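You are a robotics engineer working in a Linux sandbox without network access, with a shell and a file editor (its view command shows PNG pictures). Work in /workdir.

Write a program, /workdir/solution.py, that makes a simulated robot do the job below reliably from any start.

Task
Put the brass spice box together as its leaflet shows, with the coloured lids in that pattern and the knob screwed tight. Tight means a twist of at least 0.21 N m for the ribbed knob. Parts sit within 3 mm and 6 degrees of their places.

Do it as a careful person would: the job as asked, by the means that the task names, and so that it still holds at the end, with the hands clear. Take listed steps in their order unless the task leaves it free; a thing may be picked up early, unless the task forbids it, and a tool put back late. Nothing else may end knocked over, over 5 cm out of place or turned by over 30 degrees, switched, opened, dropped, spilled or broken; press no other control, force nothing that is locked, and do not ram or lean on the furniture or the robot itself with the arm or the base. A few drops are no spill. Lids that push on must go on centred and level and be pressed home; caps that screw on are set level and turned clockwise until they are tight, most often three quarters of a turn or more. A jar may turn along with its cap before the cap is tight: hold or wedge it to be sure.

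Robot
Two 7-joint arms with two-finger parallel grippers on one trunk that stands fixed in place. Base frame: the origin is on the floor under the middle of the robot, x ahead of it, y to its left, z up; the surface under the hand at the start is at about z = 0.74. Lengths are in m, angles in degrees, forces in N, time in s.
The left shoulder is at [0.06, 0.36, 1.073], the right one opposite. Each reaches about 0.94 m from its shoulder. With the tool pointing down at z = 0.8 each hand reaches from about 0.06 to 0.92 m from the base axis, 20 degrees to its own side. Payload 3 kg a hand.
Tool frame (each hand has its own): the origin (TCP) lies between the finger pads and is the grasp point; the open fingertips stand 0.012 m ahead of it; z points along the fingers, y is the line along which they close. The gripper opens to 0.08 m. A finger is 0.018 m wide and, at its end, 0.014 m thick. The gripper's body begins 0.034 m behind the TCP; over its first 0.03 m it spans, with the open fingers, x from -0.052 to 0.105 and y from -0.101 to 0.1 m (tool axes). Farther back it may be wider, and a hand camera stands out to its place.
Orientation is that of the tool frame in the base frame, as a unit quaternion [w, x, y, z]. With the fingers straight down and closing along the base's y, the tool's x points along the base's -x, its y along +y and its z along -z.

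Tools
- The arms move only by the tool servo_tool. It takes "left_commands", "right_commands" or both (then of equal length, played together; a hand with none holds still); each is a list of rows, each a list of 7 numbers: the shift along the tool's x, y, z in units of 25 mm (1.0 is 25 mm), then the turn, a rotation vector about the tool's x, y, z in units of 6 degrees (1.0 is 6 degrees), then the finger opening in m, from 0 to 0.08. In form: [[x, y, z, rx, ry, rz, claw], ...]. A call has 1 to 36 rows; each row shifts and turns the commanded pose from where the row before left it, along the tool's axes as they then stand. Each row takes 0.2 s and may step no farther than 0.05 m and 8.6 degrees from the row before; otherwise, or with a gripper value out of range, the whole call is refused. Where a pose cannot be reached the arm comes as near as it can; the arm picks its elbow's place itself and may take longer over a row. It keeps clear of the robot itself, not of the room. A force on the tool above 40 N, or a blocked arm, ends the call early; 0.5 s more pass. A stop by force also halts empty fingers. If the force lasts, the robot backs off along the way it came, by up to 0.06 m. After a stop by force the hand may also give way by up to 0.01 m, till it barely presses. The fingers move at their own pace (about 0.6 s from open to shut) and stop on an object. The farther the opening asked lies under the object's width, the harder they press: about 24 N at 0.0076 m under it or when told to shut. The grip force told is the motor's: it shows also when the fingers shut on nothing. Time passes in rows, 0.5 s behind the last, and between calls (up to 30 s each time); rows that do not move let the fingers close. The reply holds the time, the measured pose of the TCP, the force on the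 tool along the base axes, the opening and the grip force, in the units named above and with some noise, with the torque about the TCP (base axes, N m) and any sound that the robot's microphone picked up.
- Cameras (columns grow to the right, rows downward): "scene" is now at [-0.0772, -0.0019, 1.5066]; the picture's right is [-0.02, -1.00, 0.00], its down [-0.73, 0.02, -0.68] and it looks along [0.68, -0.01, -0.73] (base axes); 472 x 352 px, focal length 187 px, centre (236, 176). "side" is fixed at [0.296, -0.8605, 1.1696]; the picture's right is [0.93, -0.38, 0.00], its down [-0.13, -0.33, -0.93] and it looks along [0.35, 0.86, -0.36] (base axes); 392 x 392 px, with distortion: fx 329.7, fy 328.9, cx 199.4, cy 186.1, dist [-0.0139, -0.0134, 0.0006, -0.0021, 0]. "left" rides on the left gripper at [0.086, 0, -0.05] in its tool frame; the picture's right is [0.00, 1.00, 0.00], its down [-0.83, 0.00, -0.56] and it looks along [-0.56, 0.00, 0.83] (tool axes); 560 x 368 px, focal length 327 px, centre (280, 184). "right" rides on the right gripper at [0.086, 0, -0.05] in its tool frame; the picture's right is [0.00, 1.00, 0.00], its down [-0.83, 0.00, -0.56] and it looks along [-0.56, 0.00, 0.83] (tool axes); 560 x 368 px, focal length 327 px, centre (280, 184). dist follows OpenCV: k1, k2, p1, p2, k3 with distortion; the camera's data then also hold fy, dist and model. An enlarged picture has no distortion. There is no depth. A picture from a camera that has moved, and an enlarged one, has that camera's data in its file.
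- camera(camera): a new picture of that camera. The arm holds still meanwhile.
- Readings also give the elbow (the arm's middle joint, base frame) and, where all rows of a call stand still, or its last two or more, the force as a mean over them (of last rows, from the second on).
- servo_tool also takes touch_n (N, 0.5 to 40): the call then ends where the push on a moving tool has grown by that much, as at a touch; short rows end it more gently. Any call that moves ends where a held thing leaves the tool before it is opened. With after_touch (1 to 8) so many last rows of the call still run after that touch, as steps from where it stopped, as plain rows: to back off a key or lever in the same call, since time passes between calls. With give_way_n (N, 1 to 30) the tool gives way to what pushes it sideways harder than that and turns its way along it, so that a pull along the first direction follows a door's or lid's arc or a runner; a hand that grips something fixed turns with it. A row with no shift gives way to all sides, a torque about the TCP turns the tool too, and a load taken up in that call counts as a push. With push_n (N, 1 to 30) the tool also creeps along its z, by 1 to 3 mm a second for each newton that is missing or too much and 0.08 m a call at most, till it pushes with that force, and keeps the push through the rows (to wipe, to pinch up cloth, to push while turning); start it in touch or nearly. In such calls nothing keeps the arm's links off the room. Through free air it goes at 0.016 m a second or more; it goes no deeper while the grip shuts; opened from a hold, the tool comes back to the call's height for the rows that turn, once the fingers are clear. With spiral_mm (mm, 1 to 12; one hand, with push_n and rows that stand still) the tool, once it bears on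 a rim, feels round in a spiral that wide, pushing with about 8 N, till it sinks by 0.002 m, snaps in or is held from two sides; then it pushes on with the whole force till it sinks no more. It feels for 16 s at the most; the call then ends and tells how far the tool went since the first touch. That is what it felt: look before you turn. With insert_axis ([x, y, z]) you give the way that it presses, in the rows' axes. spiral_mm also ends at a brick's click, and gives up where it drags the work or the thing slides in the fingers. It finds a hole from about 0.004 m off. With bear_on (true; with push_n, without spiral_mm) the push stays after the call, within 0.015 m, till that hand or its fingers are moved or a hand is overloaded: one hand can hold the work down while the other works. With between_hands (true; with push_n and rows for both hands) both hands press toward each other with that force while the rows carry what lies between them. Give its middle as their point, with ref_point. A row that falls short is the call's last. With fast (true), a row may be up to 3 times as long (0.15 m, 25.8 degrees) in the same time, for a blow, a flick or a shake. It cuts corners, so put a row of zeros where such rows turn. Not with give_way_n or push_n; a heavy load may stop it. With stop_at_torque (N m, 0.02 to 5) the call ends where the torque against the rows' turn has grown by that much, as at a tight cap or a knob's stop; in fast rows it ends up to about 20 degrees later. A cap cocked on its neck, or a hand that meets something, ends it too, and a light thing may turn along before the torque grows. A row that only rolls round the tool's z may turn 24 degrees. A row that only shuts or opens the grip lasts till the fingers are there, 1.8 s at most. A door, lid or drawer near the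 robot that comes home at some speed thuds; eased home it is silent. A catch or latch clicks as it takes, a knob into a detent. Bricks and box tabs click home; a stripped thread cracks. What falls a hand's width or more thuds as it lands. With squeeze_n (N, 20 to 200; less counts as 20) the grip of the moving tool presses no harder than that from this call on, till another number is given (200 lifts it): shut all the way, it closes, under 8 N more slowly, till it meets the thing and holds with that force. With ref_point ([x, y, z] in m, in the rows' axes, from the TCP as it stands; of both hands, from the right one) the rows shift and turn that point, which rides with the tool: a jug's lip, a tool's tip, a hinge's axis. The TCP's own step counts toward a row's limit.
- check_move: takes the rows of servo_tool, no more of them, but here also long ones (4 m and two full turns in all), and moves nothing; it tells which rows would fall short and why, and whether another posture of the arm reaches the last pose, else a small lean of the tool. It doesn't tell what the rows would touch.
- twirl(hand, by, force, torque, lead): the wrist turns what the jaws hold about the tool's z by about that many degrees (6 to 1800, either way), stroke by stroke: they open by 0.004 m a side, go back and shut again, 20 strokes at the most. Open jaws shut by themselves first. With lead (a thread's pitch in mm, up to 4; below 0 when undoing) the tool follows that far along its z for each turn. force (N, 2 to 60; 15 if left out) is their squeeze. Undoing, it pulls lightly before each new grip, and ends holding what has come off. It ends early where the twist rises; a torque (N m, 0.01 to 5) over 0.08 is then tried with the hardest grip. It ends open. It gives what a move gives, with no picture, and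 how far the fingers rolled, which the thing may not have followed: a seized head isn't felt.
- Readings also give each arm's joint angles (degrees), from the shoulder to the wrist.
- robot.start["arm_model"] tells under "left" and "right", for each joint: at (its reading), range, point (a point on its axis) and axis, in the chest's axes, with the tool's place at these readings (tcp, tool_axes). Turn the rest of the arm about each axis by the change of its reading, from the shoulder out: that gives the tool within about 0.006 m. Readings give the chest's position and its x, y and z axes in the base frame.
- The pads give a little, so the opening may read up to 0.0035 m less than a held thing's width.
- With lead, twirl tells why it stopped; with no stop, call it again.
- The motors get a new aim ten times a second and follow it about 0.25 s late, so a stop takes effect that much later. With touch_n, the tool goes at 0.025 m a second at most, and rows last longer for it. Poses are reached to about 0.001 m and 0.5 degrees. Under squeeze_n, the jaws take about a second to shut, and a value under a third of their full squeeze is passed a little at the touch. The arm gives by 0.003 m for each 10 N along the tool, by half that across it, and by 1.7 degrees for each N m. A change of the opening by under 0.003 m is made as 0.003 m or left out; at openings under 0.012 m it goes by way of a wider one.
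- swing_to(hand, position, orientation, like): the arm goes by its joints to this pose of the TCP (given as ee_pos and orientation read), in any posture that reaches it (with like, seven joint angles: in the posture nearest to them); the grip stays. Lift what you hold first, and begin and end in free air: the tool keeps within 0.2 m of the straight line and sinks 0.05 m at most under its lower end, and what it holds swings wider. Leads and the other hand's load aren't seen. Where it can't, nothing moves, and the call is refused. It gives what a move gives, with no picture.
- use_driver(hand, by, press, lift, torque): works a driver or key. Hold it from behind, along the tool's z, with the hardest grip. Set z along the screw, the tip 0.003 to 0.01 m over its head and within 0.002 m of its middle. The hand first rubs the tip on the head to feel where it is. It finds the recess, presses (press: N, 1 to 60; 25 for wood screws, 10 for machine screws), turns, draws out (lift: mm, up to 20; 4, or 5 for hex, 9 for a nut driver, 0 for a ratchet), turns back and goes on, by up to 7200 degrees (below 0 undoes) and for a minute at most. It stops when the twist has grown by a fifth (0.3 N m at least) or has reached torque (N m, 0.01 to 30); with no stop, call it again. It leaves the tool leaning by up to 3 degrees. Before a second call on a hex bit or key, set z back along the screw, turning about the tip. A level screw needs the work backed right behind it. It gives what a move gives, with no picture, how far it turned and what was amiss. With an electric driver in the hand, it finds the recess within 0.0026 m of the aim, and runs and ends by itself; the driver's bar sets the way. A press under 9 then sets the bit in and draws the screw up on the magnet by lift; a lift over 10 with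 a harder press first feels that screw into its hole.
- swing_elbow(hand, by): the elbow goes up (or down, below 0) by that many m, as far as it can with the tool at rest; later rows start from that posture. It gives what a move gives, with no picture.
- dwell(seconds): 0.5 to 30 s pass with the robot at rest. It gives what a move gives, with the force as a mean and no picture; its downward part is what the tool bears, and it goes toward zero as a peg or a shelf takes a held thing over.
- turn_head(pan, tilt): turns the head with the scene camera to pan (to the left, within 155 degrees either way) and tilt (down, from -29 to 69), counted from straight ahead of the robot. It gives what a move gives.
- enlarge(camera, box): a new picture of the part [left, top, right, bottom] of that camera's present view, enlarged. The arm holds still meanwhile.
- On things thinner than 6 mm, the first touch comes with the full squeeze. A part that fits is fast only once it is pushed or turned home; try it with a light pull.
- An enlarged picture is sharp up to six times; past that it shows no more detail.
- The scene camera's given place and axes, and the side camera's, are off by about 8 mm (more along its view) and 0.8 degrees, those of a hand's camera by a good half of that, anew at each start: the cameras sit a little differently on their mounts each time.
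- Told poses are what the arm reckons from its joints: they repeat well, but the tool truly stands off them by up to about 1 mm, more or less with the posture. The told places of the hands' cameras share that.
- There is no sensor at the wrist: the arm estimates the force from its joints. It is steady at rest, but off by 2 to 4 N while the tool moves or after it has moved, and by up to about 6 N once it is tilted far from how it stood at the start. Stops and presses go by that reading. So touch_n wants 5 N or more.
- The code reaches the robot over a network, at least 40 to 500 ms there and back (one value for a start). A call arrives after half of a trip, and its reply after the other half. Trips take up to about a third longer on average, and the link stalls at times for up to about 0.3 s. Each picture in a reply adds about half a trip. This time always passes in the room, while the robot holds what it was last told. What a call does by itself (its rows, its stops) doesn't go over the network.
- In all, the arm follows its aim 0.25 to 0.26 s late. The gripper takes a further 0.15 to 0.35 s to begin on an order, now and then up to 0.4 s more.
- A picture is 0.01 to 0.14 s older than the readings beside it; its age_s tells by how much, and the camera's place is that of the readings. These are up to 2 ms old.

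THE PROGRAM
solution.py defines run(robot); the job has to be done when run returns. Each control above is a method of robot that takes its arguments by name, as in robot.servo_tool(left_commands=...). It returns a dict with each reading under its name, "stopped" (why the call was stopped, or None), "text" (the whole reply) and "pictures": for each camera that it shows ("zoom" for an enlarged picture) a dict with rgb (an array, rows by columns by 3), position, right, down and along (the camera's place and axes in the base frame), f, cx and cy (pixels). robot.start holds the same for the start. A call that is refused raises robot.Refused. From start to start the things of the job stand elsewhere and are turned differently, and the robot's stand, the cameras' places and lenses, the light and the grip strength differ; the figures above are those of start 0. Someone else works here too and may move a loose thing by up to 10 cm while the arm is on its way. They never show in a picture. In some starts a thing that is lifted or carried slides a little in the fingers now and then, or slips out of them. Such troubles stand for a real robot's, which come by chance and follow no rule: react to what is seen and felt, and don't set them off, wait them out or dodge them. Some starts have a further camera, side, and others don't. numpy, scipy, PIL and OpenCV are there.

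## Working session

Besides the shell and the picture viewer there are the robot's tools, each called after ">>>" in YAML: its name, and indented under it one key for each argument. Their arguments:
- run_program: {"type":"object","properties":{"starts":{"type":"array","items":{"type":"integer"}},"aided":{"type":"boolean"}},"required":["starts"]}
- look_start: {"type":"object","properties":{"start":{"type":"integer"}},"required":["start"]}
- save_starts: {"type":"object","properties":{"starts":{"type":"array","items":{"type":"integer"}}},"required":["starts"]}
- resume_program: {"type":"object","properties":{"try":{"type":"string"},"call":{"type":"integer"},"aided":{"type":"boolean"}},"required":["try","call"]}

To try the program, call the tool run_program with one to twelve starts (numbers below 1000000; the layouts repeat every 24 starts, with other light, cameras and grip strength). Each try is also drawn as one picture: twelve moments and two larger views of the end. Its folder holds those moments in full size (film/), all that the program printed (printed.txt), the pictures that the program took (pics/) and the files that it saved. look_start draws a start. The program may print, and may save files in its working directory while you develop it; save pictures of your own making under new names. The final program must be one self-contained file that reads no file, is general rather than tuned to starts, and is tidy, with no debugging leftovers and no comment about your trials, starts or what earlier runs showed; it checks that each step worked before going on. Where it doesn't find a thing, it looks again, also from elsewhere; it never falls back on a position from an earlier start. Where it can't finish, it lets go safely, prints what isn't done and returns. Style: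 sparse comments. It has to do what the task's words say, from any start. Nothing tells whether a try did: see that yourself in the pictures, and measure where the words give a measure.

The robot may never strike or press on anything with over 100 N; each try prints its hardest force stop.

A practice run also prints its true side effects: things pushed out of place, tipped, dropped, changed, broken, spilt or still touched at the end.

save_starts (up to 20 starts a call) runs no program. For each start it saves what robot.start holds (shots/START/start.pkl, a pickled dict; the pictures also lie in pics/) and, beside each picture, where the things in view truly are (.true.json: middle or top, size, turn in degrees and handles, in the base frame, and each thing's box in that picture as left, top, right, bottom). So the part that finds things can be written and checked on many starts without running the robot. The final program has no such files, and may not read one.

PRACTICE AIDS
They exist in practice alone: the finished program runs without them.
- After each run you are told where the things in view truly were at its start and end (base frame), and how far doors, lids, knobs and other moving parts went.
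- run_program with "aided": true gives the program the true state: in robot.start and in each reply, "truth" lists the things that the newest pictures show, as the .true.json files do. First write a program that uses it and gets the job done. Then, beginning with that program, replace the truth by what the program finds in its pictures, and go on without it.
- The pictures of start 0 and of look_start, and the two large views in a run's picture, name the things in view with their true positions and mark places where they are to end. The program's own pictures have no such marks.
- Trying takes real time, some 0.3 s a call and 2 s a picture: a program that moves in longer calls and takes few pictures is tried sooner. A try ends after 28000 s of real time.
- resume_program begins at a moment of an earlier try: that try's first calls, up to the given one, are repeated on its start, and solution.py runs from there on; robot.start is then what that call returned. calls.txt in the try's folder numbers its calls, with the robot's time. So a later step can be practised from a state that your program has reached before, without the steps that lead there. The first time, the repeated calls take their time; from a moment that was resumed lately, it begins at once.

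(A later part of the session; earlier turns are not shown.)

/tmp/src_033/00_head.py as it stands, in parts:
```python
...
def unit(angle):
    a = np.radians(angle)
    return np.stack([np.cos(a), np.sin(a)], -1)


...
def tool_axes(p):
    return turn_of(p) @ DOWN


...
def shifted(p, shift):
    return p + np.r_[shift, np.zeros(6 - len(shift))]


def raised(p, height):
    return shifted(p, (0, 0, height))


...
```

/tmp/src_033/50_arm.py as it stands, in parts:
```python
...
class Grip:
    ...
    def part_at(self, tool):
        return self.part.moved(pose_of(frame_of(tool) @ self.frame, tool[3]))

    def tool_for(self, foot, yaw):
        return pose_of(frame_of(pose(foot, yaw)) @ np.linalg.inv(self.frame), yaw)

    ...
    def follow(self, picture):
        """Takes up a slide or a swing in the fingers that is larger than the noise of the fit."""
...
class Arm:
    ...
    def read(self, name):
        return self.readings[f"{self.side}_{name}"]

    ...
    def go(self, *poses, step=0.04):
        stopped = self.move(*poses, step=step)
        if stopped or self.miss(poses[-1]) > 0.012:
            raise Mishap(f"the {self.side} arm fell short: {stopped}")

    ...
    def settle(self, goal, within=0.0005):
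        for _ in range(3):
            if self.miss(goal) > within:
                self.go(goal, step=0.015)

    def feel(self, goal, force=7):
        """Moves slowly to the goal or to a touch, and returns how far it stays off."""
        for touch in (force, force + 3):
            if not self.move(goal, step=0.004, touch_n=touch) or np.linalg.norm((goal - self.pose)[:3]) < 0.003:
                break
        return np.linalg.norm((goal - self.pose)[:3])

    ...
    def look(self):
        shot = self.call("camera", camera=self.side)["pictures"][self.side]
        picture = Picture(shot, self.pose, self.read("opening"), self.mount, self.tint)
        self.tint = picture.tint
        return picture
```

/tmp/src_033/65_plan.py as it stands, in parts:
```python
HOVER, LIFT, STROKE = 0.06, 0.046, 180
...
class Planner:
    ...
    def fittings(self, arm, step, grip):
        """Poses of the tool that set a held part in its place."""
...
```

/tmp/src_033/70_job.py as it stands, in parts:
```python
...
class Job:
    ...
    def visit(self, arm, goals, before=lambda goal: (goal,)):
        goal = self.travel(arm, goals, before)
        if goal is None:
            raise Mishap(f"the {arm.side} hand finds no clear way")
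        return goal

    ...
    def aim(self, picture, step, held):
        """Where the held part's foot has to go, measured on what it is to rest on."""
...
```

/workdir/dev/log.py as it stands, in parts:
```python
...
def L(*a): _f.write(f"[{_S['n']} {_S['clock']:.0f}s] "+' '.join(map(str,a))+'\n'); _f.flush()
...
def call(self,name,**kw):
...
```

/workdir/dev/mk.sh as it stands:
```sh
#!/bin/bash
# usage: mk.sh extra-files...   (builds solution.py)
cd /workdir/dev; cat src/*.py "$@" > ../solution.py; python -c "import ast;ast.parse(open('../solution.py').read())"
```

```bash
cd /workdir; for d in 020_start40 027_start53 027_start62 020_start44 032_start107; do echo == $d; awk '/PICK.*knob/{buf=""} {buf=buf"\n"$0} /IN knob/{print buf; f=1; c=0} f&&c++<14&&c>1{print}' runs/$d/log.txt | cut -c1-170 | head -32; done
```

```text
== 020_start40

[488 572s] PICK left knob (0.7600 0.1120 0.7400 0.0 0.0 0.0) n13 (0.7600 0.1120 0.7630 -26.0 0.0 0.0) room 7 
[492 576s]   locate knob (0.7581 0.1119 0.7400 0.0 0.0 0.0) moved [-1.9 -0.1] score 0.77 like 1.00 
[494 577s]   locate knob (0.7579 0.1119 0.7400 0.0 0.0 0.0) moved [-0.2  0. ] score 0.68 like 1.00 
[498 582s]     l {'touch_n': 7} (0.7583 0.1124 0.7637 -26.0 -0.3 0.4) F [0.3, -0.7, 0.5] tz -0.03 op 0.0463 | None
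[500 584s]   locate knob (0.7578 0.1123 0.7400 0.0 0.0 0.0) moved [-0.3 -0.2] score 0.93 like 1.00 
[500 584s]   held knob d [ 0.9 -0.  -1.3] [ 1.6 -0.9] score 0.93 
[504 588s]   held knob d [-1.6  0.7  2. ] [-1.8 -0.5] score 0.71 
[504 588s]   locate tin (0.6059 0.1003 0.7400 -89.3 0.0 0.0) moved [-0.6 -0.1] score 0.35 like -0.05 T[err -1.1 0.3 dz 0.0 tilt 0]
[504 588s]   locate cover (0.6051 0.1003 0.7615 -89.3 0.0 0.0) moved [-0.7  0. ] score 0.78 like 0.33 T[err -0.9 0.3 dz -0.5 tilt 0]
[508 593s]     l {'touch_n': 7} (0.6044 0.1002 0.8511 20.4 -0.5 0.1) F [1.1, -1.3, -0.1] tz -0.12 op 0.0292 | None
[508 593s] IN knob (0.6053 0.1005 0.8537 20.6 -0.5 0.1) off [-0.9 -0.3 -2.6] room 20.1
[509 596s]     l {'stop_at_torque': 0.42} (0.6064 0.1008 0.8507 -159.3 0.1 0.0) F [5.5, -2.3, -1.0] tz -0.14 op 0.0292 | None
[510 598s]     l {} (0.6064 0.1008 0.8507 -159.1 0.1 0.0) F [0.4, -0.9, 0.7] tz -0.14 op 0.0461 | None
[511 600s]     l {} (0.6050 0.1008 0.8513 20.2 -0.3 0.2) F [-0.1, -0.7, 0.5] tz -0.3 op 0.0461 | None
[512 601s]     l {} (0.6038 0.0995 0.8510 20.4 -0.6 0.2) F [0.2, 0.5, 0.0] tz -0.27 op 0.0461 | None
[513 602s]     l {} (0.6047 0.0997 0.8511 20.4 -0.6 0.2) F [0.1, -0.5, 0.5] tz -0.31 op 0.0461 | None
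[514 603s]     l {} (0.6047 0.1007 0.8509 20.4 -0.6 0.2) F [-0.3, -1.5, 0.9] tz -0.29 op 0.0461 | None
[515 605s]     l {'squeeze_n': 30} (0.6048 0.1004 0.8509 20.4 -0.6 0.2) F [0.2, -1.4, 1.2] tz -0.27 op 0.0292 | None
[516 608s]     l {'stop_at_torque': 0.42} (0.6061 0.1008 0.8507 -159.8 -0.2 0.1) F [5.6, -2.5, -0.4] tz -0.15 op 0.0292 | None
[517 610s]     l {} (0.6062 0.1008 0.8507 -160.0 -0.2 -0.0) F [0.1, -1.0, -0.8] tz -0.15 op 0.0463 | None
[518 612s]     l {} (0.6047 0.1007 0.8506 20.9 -0.2 -0.0) F [0.8, -0.2, 0.4] tz 0.0 op 0.0463 | None
[519 613s]     l {} (0.6038 0.1006 0.8504 20.3 -0.3 0.4) F [-0.1, 0.1, 1.3] tz 0.05 op 0.0463 | None
[520 614s]     l {} (0.6051 0.1001 0.8515 20.2 -0.8 -0.1) F [1.4, -0.7, -0.8] tz -0.06 op 0.0463 | None
[521 615s]     l {} (0.6041 0.0996 0.8506 20.7 -0.4 0.4) F [-0.8, -1.2, -0.5] tz -0.12 op 0.0463 | None
== 027_start53

[720 978s] PICK left knob (0.7210 0.1760 0.7400 0.0 0.0 0.0) n39 (0.7210 0.1760 0.7630 -44.6 0.0 0.0) room 18 
[724 985s]   locate knob (0.7221 0.1744 0.7400 0.0 0.0 0.0) moved [ 1.1 -1.6  0. ] score 0.77 like 1.00 
[728 989s]   locate knob (0.7222 0.1744 0.7401 0.0 0.0 0.0) moved [0.1 0.  0.1] score 0.77 like 0.99 
[732 996s]     l {'touch_n': 7} (0.7224 0.1742 0.7622 -44.4 -0.0 -0.0) F [0.6, 2.2, 1.0] tz 0.07 op 0.0457 | None
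[734 998s]   locate knob (0.7223 0.1743 0.7399 0.0 0.0 0.0) moved [ 0.2 -0.1 -0.3] score 0.87 like 1.00 
[734 998s]   held knob d [ 1.2 -0.  -1.5] [ 1.2 -1. ] score 0.86 
[738 1003s]   held knob d [ 0.5 -0.8  1. ] [-0.5 -0.7] score 0.77 
[738 1003s]   locate tin (0.5810 0.0084 0.7397 -82.5 0.0 0.0) moved [ 0.3  0.  -0.3] score 0.42 like -0.04 T[err 1.0 -0.6 dz -0.3 tilt 0]
[738 1003s]   locate cover (0.5810 0.0075 0.7620 -82.5 0.0 0.0) moved [ 0.  -1.   0.3] score 0.60 like 0.29 T[err -0.0 -0.5 dz 0.0 tilt 0]
[740 1008s]     l {'touch_n': 7} (0.5815 0.0069 0.8515 47.0 0.1 0.2) F [1.0, 1.8, 1.6] tz -0.03 op 0.0292 | stopped in row 7 (left hand): the force on the tool changed by
[741 1009s]     l {'touch_n': 10} (0.5815 0.0070 0.8514 47.0 0.2 0.2) F [-0.7, 1.9, 9.7] tz -0.03 op 0.0292 | None
[743 1011s]   held knob d [-1.8 -0.7  2.6] [1.3 1.6] score 0.77 
[743 1011s]   locate tin (0.5807 0.0080 0.7393 -82.4 0.0 0.0) moved [-0.3 -0.5 -0.7] score 0.42 like -0.05 T[err 0.7 -0.0 dz -0.7 tilt 0]
[743 1011s]   locate cover (0.5806 0.0069 0.7621 -82.4 0.0 0.0) moved [-0.  -1.1  0.8] score 0.67 like 0.32 T[err -0.4 -1.1 dz 0.1 tilt 0]
[747 1018s]     l {'touch_n': 7} (0.5814 0.0081 0.8504 46.8 -0.1 -0.4) F [2.2, 3.9, 1.6] tz 0.0 op 0.0288 | None
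[747 1018s] IN knob (0.5810 0.0070 0.8531 47.0 -0.1 0.0) off [ 0.4  1.1 -2.7] room 19.5
[748 1020s]     l {'stop_at_torque': 0.42} (0.5802 0.0078 0.8500 -133.2 -0.3 0.1) F [-2.0, 2.1, 2.0] tz 0.08 op 0.0288 | None
[749 1022s]     l {} (0.5811 0.0078 0.8498 -133.2 -0.3 0.1) F [1.1, 1.3, 1.6] tz 0.02 op 0.0461 | None
[750 1025s]     l {} (0.5807 0.0077 0.8498 46.9 -0.2 0.2) F [-0.3, 1.5, 2.0] tz 0.01 op 0.0461 | None
[751 1026s]     l {} (0.5816 0.0077 0.8500 47.0 -0.2 -0.5) F [-0.8, 1.1, 1.5] tz 0.02 op 0.0461 | None
[752 1027s]     l {} (0.5816 0.0089 0.8510 46.5 -0.1 -0.4) F [-0.5, 0.8, 1.3] tz -0.05 op 0.0461 | None
[753 1028s]     l {} (0.5818 0.0076 0.8498 46.5 -0.1 -0.4) F [-0.1, 0.9, 1.3] tz 0.11 op 0.0461 | None
[754 1030s]     l {'squeeze_n': 30} (0.5809 0.0082 0.8497 47.0 0.2 -0.4) F [-1.0, 1.0, 1.6] tz -0.08 op 0.0284 | None
[755 1033s]     l {'stop_at_torque': 0.42} (0.5805 0.0080 0.8492 -133.5 -0.3 -0.4) F [-2.3, 1.3, 0.9] tz 0.09 op 0.0284 | None
[756 1035s]     l {} (0.5814 0.0082 0.8491 -133.0 0.3 -0.4) F [0.9, 1.0, 0.5] tz 0.15 op 0.0457 | None
[757 1037s]     l {} (0.5818 0.0078 0.8499 46.6 0.1 -0.5) F [-0.2, 2.0, 2.1] tz -0.03 op 0.0457 | None
[758 1039s]     l {} (0.5807 0.0079 0.8498 46.9 0.1 -0.5) F [-0.3, 2.2, 2.0] tz 0.1 op 0.0457 | None
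[759 1040s]     l {} (0.5816 0.0080 0.8508 46.9 0.0 -0.4) F [-0.2, 2.8, 2.2] tz 0.04 op 0.0457 | None
[760 1042s]     l {'squeeze_n': 30} (0.5807 0.0082 0.8506 46.5 -0.5 -0.3) F [-2.3, 2.6, 3.0] tz 0.1 op 0.0284 | None
== 027_start62

[472 571s] PICK left knob (0.7840 0.2540 0.7400 0.0 0.0 0.0) n17 (0.7840 0.2540 0.7630 -37.3 0.0 0.0) room 20 
[476 575s]   locate knob (0.7851 0.2533 0.7421 0.0 0.0 0.0) moved [ 1.1 -0.7  2.1] score 0.90 like 1.00 
[479 578s]   locate knob (0.7854 0.2525 0.7415 0.0 0.0 0.0) moved [ 0.3 -0.8 -0.6] score 0.80 like 0.96 
[483 583s]     l {'touch_n': 7} (0.7849 0.2524 0.7649 -37.3 -0.0 -0.0) F [-1.1, 1.0, 1.5] tz 0.21 op 0.0458 | None
[485 584s]   locate knob (0.7853 0.2516 0.7413 0.0 0.0 0.0) moved [ 0.1 -0.7 -0.2] score 0.91 like 0.97 
[485 584s]   held knob d [ 1.3  0.1 -1.4] [ 1.4 -0.5] score 0.95 
[489 589s]   held knob d [ 1.1 -0.4 -0. ] [-0.2 -0.1] score 0.84 
[489 589s]   locate tin (0.6089 0.0205 0.7412 -95.4 0.0 0.0) moved [0.5 0.4 1.2] score 0.52 like -0.02 T[err 1.9 -0.5 dz 1.2 tilt 0]
[489 589s]   locate cover (0.6084 0.0201 0.7636 -95.4 0.0 0.0) moved [-0.5 -0.5  0.5] score 0.76 like 0.33 T[err 0.4 -0.9 dz 1.6 tilt 0]
[492 593s]     l {'touch_n': 7} (0.6073 0.0200 0.8538 14.5 -0.0 0.2) F [-0.4, 1.9, 1.0] tz -0.01 op 0.0288 | stopped in row 7 (left hand): the force on the tool changed b
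[493 594s]     l {'touch_n': 10} (0.6073 0.0200 0.8538 14.6 -0.0 0.1) F [-2.4, 3.0, 7.4] tz 0.0 op 0.0288 | None
[493 594s] IN knob (0.6071 0.0202 0.8534 14.2 -0.0 -0.0) off [ 0.2 -0.2  0.4] room 20.2
[494 598s]     l {'stop_at_torque': 0.42} (0.6070 0.0205 0.8521 -165.7 -0.0 -0.0) F [-2.6, 2.0, 7.8] tz 0.08 op 0.0286 | None
[495 600s]     l {} (0.6070 0.0205 0.8520 -165.7 -0.0 -0.0) F [-1.2, 1.2, 2.7] tz 0.07 op 0.0456 | None
[496 603s]     l {} (0.6064 0.0199 0.8499 14.8 0.2 0.0) F [-0.9, 2.4, 0.8] tz 0.0 op 0.0456 | None
[497 604s]     l {} (0.6082 0.0210 0.8535 14.7 -0.3 -0.0) F [-1.4, 1.3, -0.3] tz 0.03 op 0.0456 | None
[498 605s]     l {} (0.6072 0.0199 0.8534 14.3 0.2 0.0) F [-1.1, 1.7, -0.6] tz 0.13 op 0.0456 | None
[499 606s]     l {} (0.6071 0.0199 0.8546 14.7 -0.3 -0.0) F [-1.9, 2.0, -0.3] tz 0.27 op 0.0456 | None
[500 607s]     l {'squeeze_n': 30} (0.6071 0.0204 0.8545 14.7 -0.4 0.1) F [-2.5, 4.0, 0.0] tz 0.25 op 0.0286 | None
[501 610s]     l {'stop_at_torque': 0.42} (0.6073 0.0204 0.8537 -165.6 -0.2 0.3) F [-1.3, 5.2, 1.7] tz -0.03 op 0.0286 | None
[502 611s]     l {} (0.6068 0.0196 0.8540 -165.5 -0.2 0.3) F [-1.1, 1.5, -1.1] tz 0.05 op 0.0456 | None
[503 614s]     l {} (0.6074 0.0198 0.8536 14.9 -0.2 0.1) F [-1.3, 2.5, 0.3] tz 0.17 op 0.0456 | None
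[504 615s]     l {} (0.6072 0.0196 0.8537 14.4 0.2 0.1) F [-1.3, 2.9, -0.5] tz -0.01 op 0.0456 | None
[505 616s]     l {} (0.6071 0.0200 0.8537 14.6 -0.0 0.2) F [-0.9, 2.5, 0.1] tz 0.04 op 0.0456 | None
[506 617s]     l {'squeeze_n': 30} (0.6071 0.0203 0.8538 14.6 -0.0 0.1) F [-1.3, 3.1, -0.1] tz 0.11 op 0.0286 | None
== 020_start44

[489 562s] PICK left knob (0.7360 0.0100 0.7400 0.0 0.0 0.0) n18 (0.7360 0.0100 0.7630 -26.4 0.0 0.0) room 7 
[493 566s]   locate knob (0.7366 0.0100 0.7400 0.0 0.0 0.0) moved [ 0.6 -0. ] score 0.85 like 1.00 
[496 568s]   locate knob (0.7364 0.0100 0.7400 0.0 0.0 0.0) moved [-0.3  0. ] score 0.71 like 1.00 
[500 574s]     l {'touch_n': 7} (0.7358 0.0102 0.7628 -26.5 0.4 0.1) F [0.3, 0.0, 1.2] tz 0.06 op 0.0458 | None
[502 575s]   locate knob (0.7384 0.0119 0.7400 0.0 0.0 0.0) moved [2.  1.9] score 0.00 like 0.34 
[502 575s]   held knob d [ 0.1 -2.8  8.2] [-0.2 -2.9] score 0.13 
[506 578s]   held knob d [ 1.  -1.5 -0.9] [-0.1 -2.3] score 0.23 
[506 578s]   locate tin (0.5891 0.0039 0.7400 -92.3 0.0 0.0) moved [-0.6  0.1] score 0.41 like 0.04 T[err -0.9 0.9 dz 0.0 tilt 0]
[506 578s]   locate cover (0.5883 0.0033 0.7617 -92.3 0.0 0.0) moved [-0.7 -0.6] score 0.78 like 0.31 T[err -1.7 0.3 dz -0.3 tilt 0]
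[508 582s]     l {'touch_n': 7} (0.5875 0.0002 0.8517 12.2 0.4 0.4) F [0.4, 0.6, 1.5] tz -0.08 op 0.0293 | stopped in row 8 (left hand): the force on the tool changed by 
[509 583s]     l {'touch_n': 10} (0.5875 0.0001 0.8517 12.2 0.5 0.5) F [-2.2, 2.6, 10.0] tz -0.06 op 0.0293 | None
[509 583s] IN knob (0.5875 0.0005 0.8507 12.1 0.2 0.4) off [ 0.  -0.4  1. ] room 16.4
[510 586s]     l {'stop_at_torque': 0.42} (0.5877 -0.0002 0.8517 -167.7 0.3 0.5) F [-1.6, 1.2, 9.2] tz 0.01 op 0.0293 | None
[511 588s]     l {} (0.5878 0.0001 0.8517 -167.6 0.2 0.5) F [-0.1, 0.3, 1.0] tz -0.02 op 0.0461 | None
[512 590s]     l {} (0.5879 0.0002 0.8470 11.9 0.2 0.1) F [0.9, -0.1, 0.3] tz -0.28 op 0.0461 | None
[513 591s]     l {} (0.5873 0.0000 0.8518 11.9 0.6 0.6) F [1.2, -0.1, 0.2] tz -0.21 op 0.0461 | None
[514 594s]     l {'squeeze_n': 30} (0.5873 0.0000 0.8517 11.9 0.6 0.6) F [1.3, -0.2, 0.2] tz -0.21 op 0.0 | None
[514 594s] PRINT Looking again, as the fingers did not close on the knob.
[538 617s]   locate tin (0.5891 0.0031 0.7400 -92.1 0.0 0.0) moved [ 0.  -0.8] score 0.60 like 0.05 T[err -0.9 0.1 dz 0.0 tilt 0]
[538 617s] SURVEY posts 209 boards [([0.83, -0.12], [0.84, 0.3]), ([0.82, -0.86], [0.81, -0.55])] knob [ 0.541 -0.617] 0.69 MISSING Counter()
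[538 617s] PICK right knob (0.5410 -0.6170 0.7400 0.0 0.0 0.0) n2 (0.5410 -0.6170 0.7630 25.4 0.0 0.0) room 3 
[544 624s]   locate knob (0.5429 -0.6191 0.7400 0.0 0.0 0.0) moved [ 1.9 -2.1] score 0.17 like -0.19 
[544 624s] PRINT Looking again, as the knob is not where it was seen.
[568 646s]   locate tin (0.5890 0.0035 0.7400 -92.0 0.0 0.0) moved [-0.1  0.4] score 0.51 like 0.35 T[err -1.0 0.5 dz 0.0 tilt 0]
[568 646s] SURVEY posts 208 boards [([0.83, -0.12], [0.84, 0.3]), ([0.82, -0.86], [0.81, -0.55])] knob [ 0.535 -0.599] 0.61 MISSING Counter()
== 032_start107

[556 734s] PICK left knob (0.7120 0.2810 0.7400 0.0 0.0 0.0) n39 (0.7120 0.2810 0.7630 -35.9 0.0 0.0) room 30 
[560 739s]   locate knob (0.7122 0.2803 0.7407 0.0 0.0 0.0) moved [ 0.2 -0.7  0.7] score 0.91 like 1.00 
[564 742s]   locate knob (0.7121 0.2804 0.7405 0.0 0.0 0.0) moved [-0.2  0.1 -0.2] score 0.86 like 1.00 
[568 748s]     l {'touch_n': 7} (0.7125 0.2802 0.7640 -36.0 -0.1 -0.2) F [-1.7, -0.6, 0.3] tz 0.27 op 0.0458 | None
[570 750s]   locate knob (0.7126 0.2800 0.7404 0.0 0.0 0.0) moved [ 0.6 -0.3 -0.1] score 0.90 like 1.00 
[570 750s]   held knob d [ 1.2  0.  -1.4] [ 1.1 -0.9] score 0.90 
[574 754s]   held knob d [ 0.1 -0.4  0. ] [-0.8 -0.2] score 0.87 
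[574 754s]   locate tin (0.4906 0.0714 0.7405 -104.2 0.0 0.0) moved [0.2 0.2 0.5] score 0.59 like 0.01 T[err 1.6 0.4 dz 0.5 tilt 0]
[574 754s]   locate cover (0.4900 0.0715 0.7628 -104.2 0.0 0.0) moved [-0.6  0.1  0.4] score 0.69 like 0.33 T[err -0.0 -0.5 dz 0.8 tilt 0]
[578 760s]     l {'touch_n': 7} (0.4898 0.0722 0.8513 12.1 -0.2 -0.3) F [-1.0, 0.1, -1.7] tz 0.24 op 0.0293 | stopped in row 8 (left hand): the force on the tool changed 
[578 760s] IN knob (0.4894 0.0714 0.8525 12.1 0.1 -0.2) off [ 0.4  0.8 -1.2] room 19.7
[579 763s]     l {'stop_at_torque': 0.42} (0.4897 0.0717 0.8509 -167.1 -0.2 -0.3) F [-0.1, -0.4, -0.8] tz 0.11 op 0.0293 | None
[580 764s]     l {} (0.4899 0.0717 0.8514 -167.6 -0.2 -0.4) F [-0.2, -0.3, 1.1] tz 0.1 op 0.0462 | None
[581 767s]     l {} (0.4900 0.0723 0.8516 11.8 -0.1 -0.5) F [-1.3, -0.9, 1.1] tz 0.01 op 0.0462 | None
[582 768s]     l {} (0.4891 0.0716 0.8519 12.2 -0.1 -0.1) F [-1.3, -0.6, 0.8] tz -0.08 op 0.0462 | None
[583 769s]     l {} (0.4906 0.0720 0.8509 12.2 -0.1 -0.1) F [-1.8, -0.7, 1.1] tz 0.11 op 0.0462 | None
[584 770s]     l {} (0.4898 0.0727 0.8505 12.1 -0.6 -0.2) F [-1.2, 0.1, 0.2] tz 0.14 op 0.0462 | None
[585 772s]     l {'squeeze_n': 30} (0.4892 0.0725 0.8507 12.1 -0.6 -0.2) F [-0.9, 0.3, 0.5] tz 0.06 op 0.0293 | None
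[586 775s]     l {'stop_at_torque': 0.42} (0.4893 0.0723 0.8501 -168.4 -0.6 -0.2) F [-1.4, -0.5, 0.0] tz -0.04 op 0.0293 | None
[587 776s]     l {} (0.4892 0.0723 0.8501 -168.4 -0.4 -0.2) F [-1.1, -0.7, 0.1] tz -0.02 op 0.0462 | None
[588 779s]     l {} (0.4902 0.0725 0.8506 12.6 -0.6 -0.5) F [-1.6, -0.1, 1.3] tz 0.0 op 0.0462 | None
[589 780s]     l {} (0.4894 0.0726 0.8513 11.9 -0.2 -0.0) F [-0.8, 0.4, 0.9] tz 0.06 op 0.0462 | None
[590 781s]     l {} (0.4896 0.0718 0.8514 11.9 -0.1 -0.6) F [-1.3, 0.4, 0.5] tz 0.09 op 0.0462 | None
[591 782s]     l {} (0.4895 0.0726 0.8513 11.9 -0.2 -0.0) F [-1.2, 0.2, 0.6] tz 0.08 op 0.0462 | None
```

```bash
cd /workdir/dev; cat > kn1.py <<'E'


_survey=Job.survey
def survey(self):
    _survey(self); self.bench.steps=self.bench.steps[-3:]
Job.survey=survey
Job.inspect_lids=lambda self:None
_fit=Job.fit
def fit(self,arm,step):
    if step.kind!='knob': return _fit(self,arm,step)
    grip=arm.grip
    tool=self.visit(arm,self.planner.fittings(arm,step,grip),lambda p:(raised(p,LIFT),p))
    def where():
        return ' '.join(f"{t['name'][:9]} {np.round(np.array(t['centre'])*1000,1)} {t.get('tilt')}" for t in _S['truth'] if 'tin' in t['name'] or 'cover' in t['name'])
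    for k,(r,a) in enumerate([(0,0),(1,0),(1.5,90),(2,180),(0,0),(2,270),(2.5,45),(2,0),(3,135),(1.5,200),(0,0),(2.5,300),(2,90),(1,180)]):
        picture=arm.look(); w=where(); grip.follow(picture)
        tool=grip.tool_for(self.aim(picture,step,grip.part_at(picture.tool)),tool[3])
        t=shifted(tool,r*0.001*unit(a))
        arm.settle(raised(t,0.021)); arm.feel(raised(t,-0.003)); p0=arm.pose; c0=_S['clock']; f0=arm.read('wrist_force')
        rep=arm.call('servo_tool',**{f'{arm.side}_commands':[[0.0]*6+[0.0]]*3},push_n=6,insert_axis=(-tool_axes(arm.pose)[2]).tolist(),spiral_mm=3)
        L(f"TEST r{r} a{a} touch {np.round((p0-tool)[:3]*1000,1)} F{f0} after {np.round((arm.pose-tool)[:3]*1000,1)} F{arm.read('wrist_force')} {_S['clock']-c0:.1f}s | {w}")
        L('TEXT',rep['stopped'],'||',' / '.join(l for l in rep['text'].split('\n') if 'spiral' in l or 'touch' in l or 'sank' in l or 'push' in l))
        if k==0: L('FULL',rep['text'])
        arm.go(raised(arm.pose,0.01),raised(tool,LIFT),step=0.02)
    arm.look(); L('LAST',where())
    raise RuntimeError('done')
Job.fit=fit
Job.finish=lambda self:None
E
./mk.sh log.py kn1.py
```

```text
(no output)
```

>>> run_program:
  starts: [123,125,134,122]
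  aided: true

```text
start 123: the program ran to its end; ended at 389 s after 221 calls; force stops 0; side effects: spice knob is still touched; picture: runs/035_start123/film.png
truly, at the start (base frame, m): round spice tin middle [0.569, 0.053, 0.755], turned -97.0 degrees; spice cup middle [0.402, -0.316, 0.757], turned 99.0 degrees; spice cup middle [0.739, -0.079, 0.757], turned -46.0 degrees; spice cup middle [0.531, -0.213, 0.757], turned -103.0 degrees; spice cup middle [0.439, -0.131, 0.757], turned -123.0 degrees; spice cup middle [0.698, -0.243, 0.757], turned -167.0 degrees; spice cup middle [0.349, -0.214, 0.757], turned -110.0 degrees; spice cup middle [0.849, -0.229, 0.757], turned 49.0 degrees; white cup lid middle [0.684, -0.177, 0.75], turned 7.0 degrees; red cup lid middle [0.612, -0.135, 0.75], turned 115.0 degrees; green cup lid middle [0.75, -0.154, 0.75], turned -170.0 degrees; blue cup lid middle [0.742, 0.013, 0.75], turned -98.0 degrees; red cup lid middle [0.873, -0.319, 0.75], turned -157.0 degrees; green cup lid middle [0.798, -0.307, 0.75], turned -9.0 degrees; blue cup lid middle [0.561, -0.282, 0.75], turned 76.0 degrees; glazed cover middle [0.577, 0.291, 0.773], turned -85.0 degrees
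truly, at the end (base frame, m): round spice tin middle [0.563, 0.054, 0.755], turned -96.0 degrees; spice cup middle [0.402, -0.316, 0.757], turned 99.0 degrees; spice cup middle [0.739, -0.079, 0.757], turned -46.0 degrees; spice cup middle [0.531, -0.213, 0.757], turned -103.0 degrees; spice cup middle [0.439, -0.131, 0.757], turned -123.0 degrees; spice cup middle [0.698, -0.243, 0.757], turned -167.0 degrees; spice cup middle [0.349, -0.214, 0.757], turned -110.0 degrees; spice cup middle [0.849, -0.229, 0.757], turned 49.0 degrees; white cup lid middle [0.684, -0.177, 0.75], turned 7.0 degrees; red cup lid middle [0.612, -0.135, 0.75], turned 115.0 degrees; green cup lid middle [0.75, -0.154, 0.75], turned -170.0 degrees; blue cup lid middle [0.742, 0.013, 0.75], turned -98.0 degrees; red cup lid middle [0.873, -0.319, 0.75], turned -157.0 degrees; green cup lid middle [0.798, -0.307, 0.75], turned -9.0 degrees; blue cup lid middle [0.561, -0.282, 0.75], turned 76.0 degrees; glazed cover middle [0.564, 0.054, 0.795], turned -126.0 degrees

start 125: the program ran to its end; ended at 345 s after 209 calls; force stops 0; side effects: spice knob is still touched; picture: runs/035_start125/film.png
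truly, at the start (base frame, m): round spice tin middle [0.58, 0.008, 0.755], turned -83.0 degrees; spice cup middle [0.417, -0.062, 0.757], turned 146.0 degrees; spice cup middle [0.693, -0.145, 0.757], turned -171.0 degrees; spice cup middle [0.53, -0.265, 0.757], turned -19.0 degrees; spice cup middle [0.741, -0.053, 0.757], turned -73.0 degrees; spice cup middle [0.722, -0.262, 0.757], turned 126.0 degrees; spice cup middle [0.554, -0.351, 0.757], turned 85.0 degrees; spice cup middle [0.645, -0.276, 0.757], turned 102.0 degrees; white cup lid middle [0.909, -0.257, 0.75], turned -85.0 degrees; red cup lid middle [0.375, -0.24, 0.75], turned 159.0 degrees; green cup lid middle [0.552, -0.184, 0.75], turned -15.0 degrees; blue cup lid middle [0.76, 0.069, 0.75], turned 51.0 degrees; red cup lid middle [0.83, -0.277, 0.75], turned 24.0 degrees; green cup lid middle [0.667, -0.349, 0.75], turned -34.0 degrees; blue cup lid middle [0.761, -0.171, 0.75], turned 105.0 degrees; glazed cover middle [0.607, 0.245, 0.773], turned -90.0 degrees
truly, at the end (base frame, m): round spice tin middle [0.571, 0.009, 0.755], turned -83.0 degrees; spice cup middle [0.417, -0.062, 0.757], turned 146.0 degrees; spice cup middle [0.693, -0.145, 0.757], turned -171.0 degrees; spice cup middle [0.53, -0.265, 0.757], turned -19.0 degrees; spice cup middle [0.741, -0.053, 0.757], turned -73.0 degrees; spice cup middle [0.722, -0.262, 0.757], turned 126.0 degrees; spice cup middle [0.554, -0.351, 0.757], turned 85.0 degrees; spice cup middle [0.645, -0.276, 0.757], turned 102.0 degrees; white cup lid middle [0.909, -0.257, 0.75], turned -85.0 degrees; red cup lid middle [0.375, -0.24, 0.75], turned 159.0 degrees; green cup lid middle [0.552, -0.184, 0.75], turned -15.0 degrees; blue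 cup lid middle [0.76, 0.069, 0.75], turned 51.0 degrees; red cup lid middle [0.83, -0.277, 0.75], turned 24.0 degrees; green cup lid middle [0.667, -0.349, 0.75], turned -34.0 degrees; blue cup lid middle [0.761, -0.171, 0.75], turned 105.0 degrees; glazed cover middle [0.572, 0.01, 0.795], turned -128.0 degrees

start 134: the program ran to its end; ended at 339 s after 209 calls; force stops 0; side effects: spice knob is still touched; picture: runs/035_start134/film.png
truly, at the start (base frame, m): round spice tin middle [0.607, 0.021, 0.755], turned -95.0 degrees; spice cup middle [0.591, -0.128, 0.757], turned 74.0 degrees; spice cup middle [0.44, 0.053, 0.757], turned 119.0 degrees; spice cup middle [0.392, -0.183, 0.757], turned 58.0 degrees; spice cup middle [0.528, -0.2, 0.757], turned 163.0 degrees; spice cup middle [0.317, -0.271, 0.757], turned 99.0 degrees; spice cup middle [0.729, -0.36, 0.757], turned 119.0 degrees; spice cup middle [0.639, -0.297, 0.757], turned 33.0 degrees; white cup lid middle [0.764, -0.063, 0.75], turned 92.0 degrees; red cup lid middle [0.726, -0.275, 0.75], turned 80.0 degrees; green cup lid middle [0.868, -0.336, 0.75], turned 109.0 degrees; blue cup lid middle [0.754, 0.077, 0.75], turned -14.0 degrees; red cup lid middle [0.907, -0.234, 0.75], turned 81.0 degrees; green cup lid middle [0.741, -0.203, 0.75], turned -149.0 degrees; blue cup lid middle [0.511, -0.13, 0.75], turned -150.0 degrees; glazed cover middle [0.615, 0.245, 0.773], turned -87.0 degrees
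truly, at the end (base frame, m): round spice tin middle [0.598, 0.019, 0.755], turned -95.0 degrees; spice cup middle [0.591, -0.128, 0.757], turned 74.0 degrees; spice cup middle [0.44, 0.053, 0.757], turned 119.0 degrees; spice cup middle [0.392, -0.183, 0.757], turned 58.0 degrees; spice cup middle [0.528, -0.2, 0.757], turned 163.0 degrees; spice cup middle [0.317, -0.271, 0.757], turned 99.0 degrees; spice cup middle [0.729, -0.36, 0.757], turned 119.0 degrees; spice cup middle [0.639, -0.297, 0.757], turned 33.0 degrees; white cup lid middle [0.764, -0.063, 0.75], turned 92.0 degrees; red cup lid middle [0.726, -0.275, 0.75], turned 80.0 degrees; green cup lid middle [0.868, -0.336, 0.75], turned 109.0 degrees; blue cup lid middle [0.754, 0.077, 0.75], turned -14.0 degrees; red cup lid middle [0.907, -0.234, 0.75], turned 81.0 degrees; green cup lid middle [0.741, -0.203, 0.75], turned -149.0 degrees; blue cup lid middle [0.511, -0.13, 0.75], turned -150.0 degrees; glazed cover middle [0.599, 0.02, 0.795], turned -126.0 degrees

start 122: the program ran to its end; ended at 271 s after 194 calls; force stops 2, the hardest at 40 N; side effects: spice knob is still touched; picture: runs/035_start122/film.png
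truly, at the start (base frame, m): round spice tin middle [0.607, 0.1, 0.755], turned -90.0 degrees; spice cup middle [0.465, -0.032, 0.757], turned 80.0 degrees; spice cup middle [0.642, -0.077, 0.757], turned -115.0 degrees; spice cup middle [0.578, -0.23, 0.757], turned 91.0 degrees; spice cup middle [0.67, -0.25, 0.757], turned -140.0 degrees; spice cup middle [0.44, -0.2, 0.757], turned 147.0 degrees; spice cup middle [0.463, -0.277, 0.757], turned 53.0 degrees; spice cup middle [0.335, 0.002, 0.757], turned 99.0 degrees; white cup lid middle [0.751, 0.204, 0.75], turned -22.0 degrees; red cup lid middle [0.638, -0.165, 0.75], turned -117.0 degrees; green cup lid middle [0.772, 0.015, 0.75], turned 8.0 degrees; blue cup lid middle [0.443, 0.063, 0.75], turned 39.0 degrees; red cup lid middle [0.755, -0.122, 0.75], turned -76.0 degrees; green cup lid middle [0.778, -0.224, 0.75], turned -124.0 degrees; blue cup lid middle [0.74, -0.055, 0.75], turned -102.0 degrees; glazed cover middle [0.632, 0.346, 0.773], turned -89.0 degrees
truly, at the end (base frame, m): round spice tin middle [0.606, 0.1, 0.755], turned -90.0 degrees; spice cup middle [0.465, -0.032, 0.757], turned 80.0 degrees; spice cup middle [0.642, -0.077, 0.757], turned -115.0 degrees; spice cup middle [0.578, -0.23, 0.757], turned 91.0 degrees; spice cup middle [0.67, -0.25, 0.757], turned -140.0 degrees; spice cup middle [0.44, -0.2, 0.757], turned 147.0 degrees; spice cup middle [0.463, -0.277, 0.757], turned 53.0 degrees; spice cup middle [0.335, 0.002, 0.757], turned 99.0 degrees; white cup lid middle [0.78, 0.207, 0.75], turned -30.0 degrees; red cup lid middle [0.638, -0.165, 0.75], turned -117.0 degrees; green cup lid middle [0.772, 0.015, 0.75], turned 8.0 degrees; blue cup lid middle [0.443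, 0.063, 0.75], turned 39.0 degrees; red cup lid middle [0.755, -0.122, 0.75], turned -76.0 degrees; green cup lid middle [0.778, -0.224, 0.75], turned -124.0 degrees; blue cup lid middle [0.74, -0.055, 0.75], turned -102.0 degrees; glazed cover middle [0.662, 0.189, 0.794], turned -121.0 degrees
```

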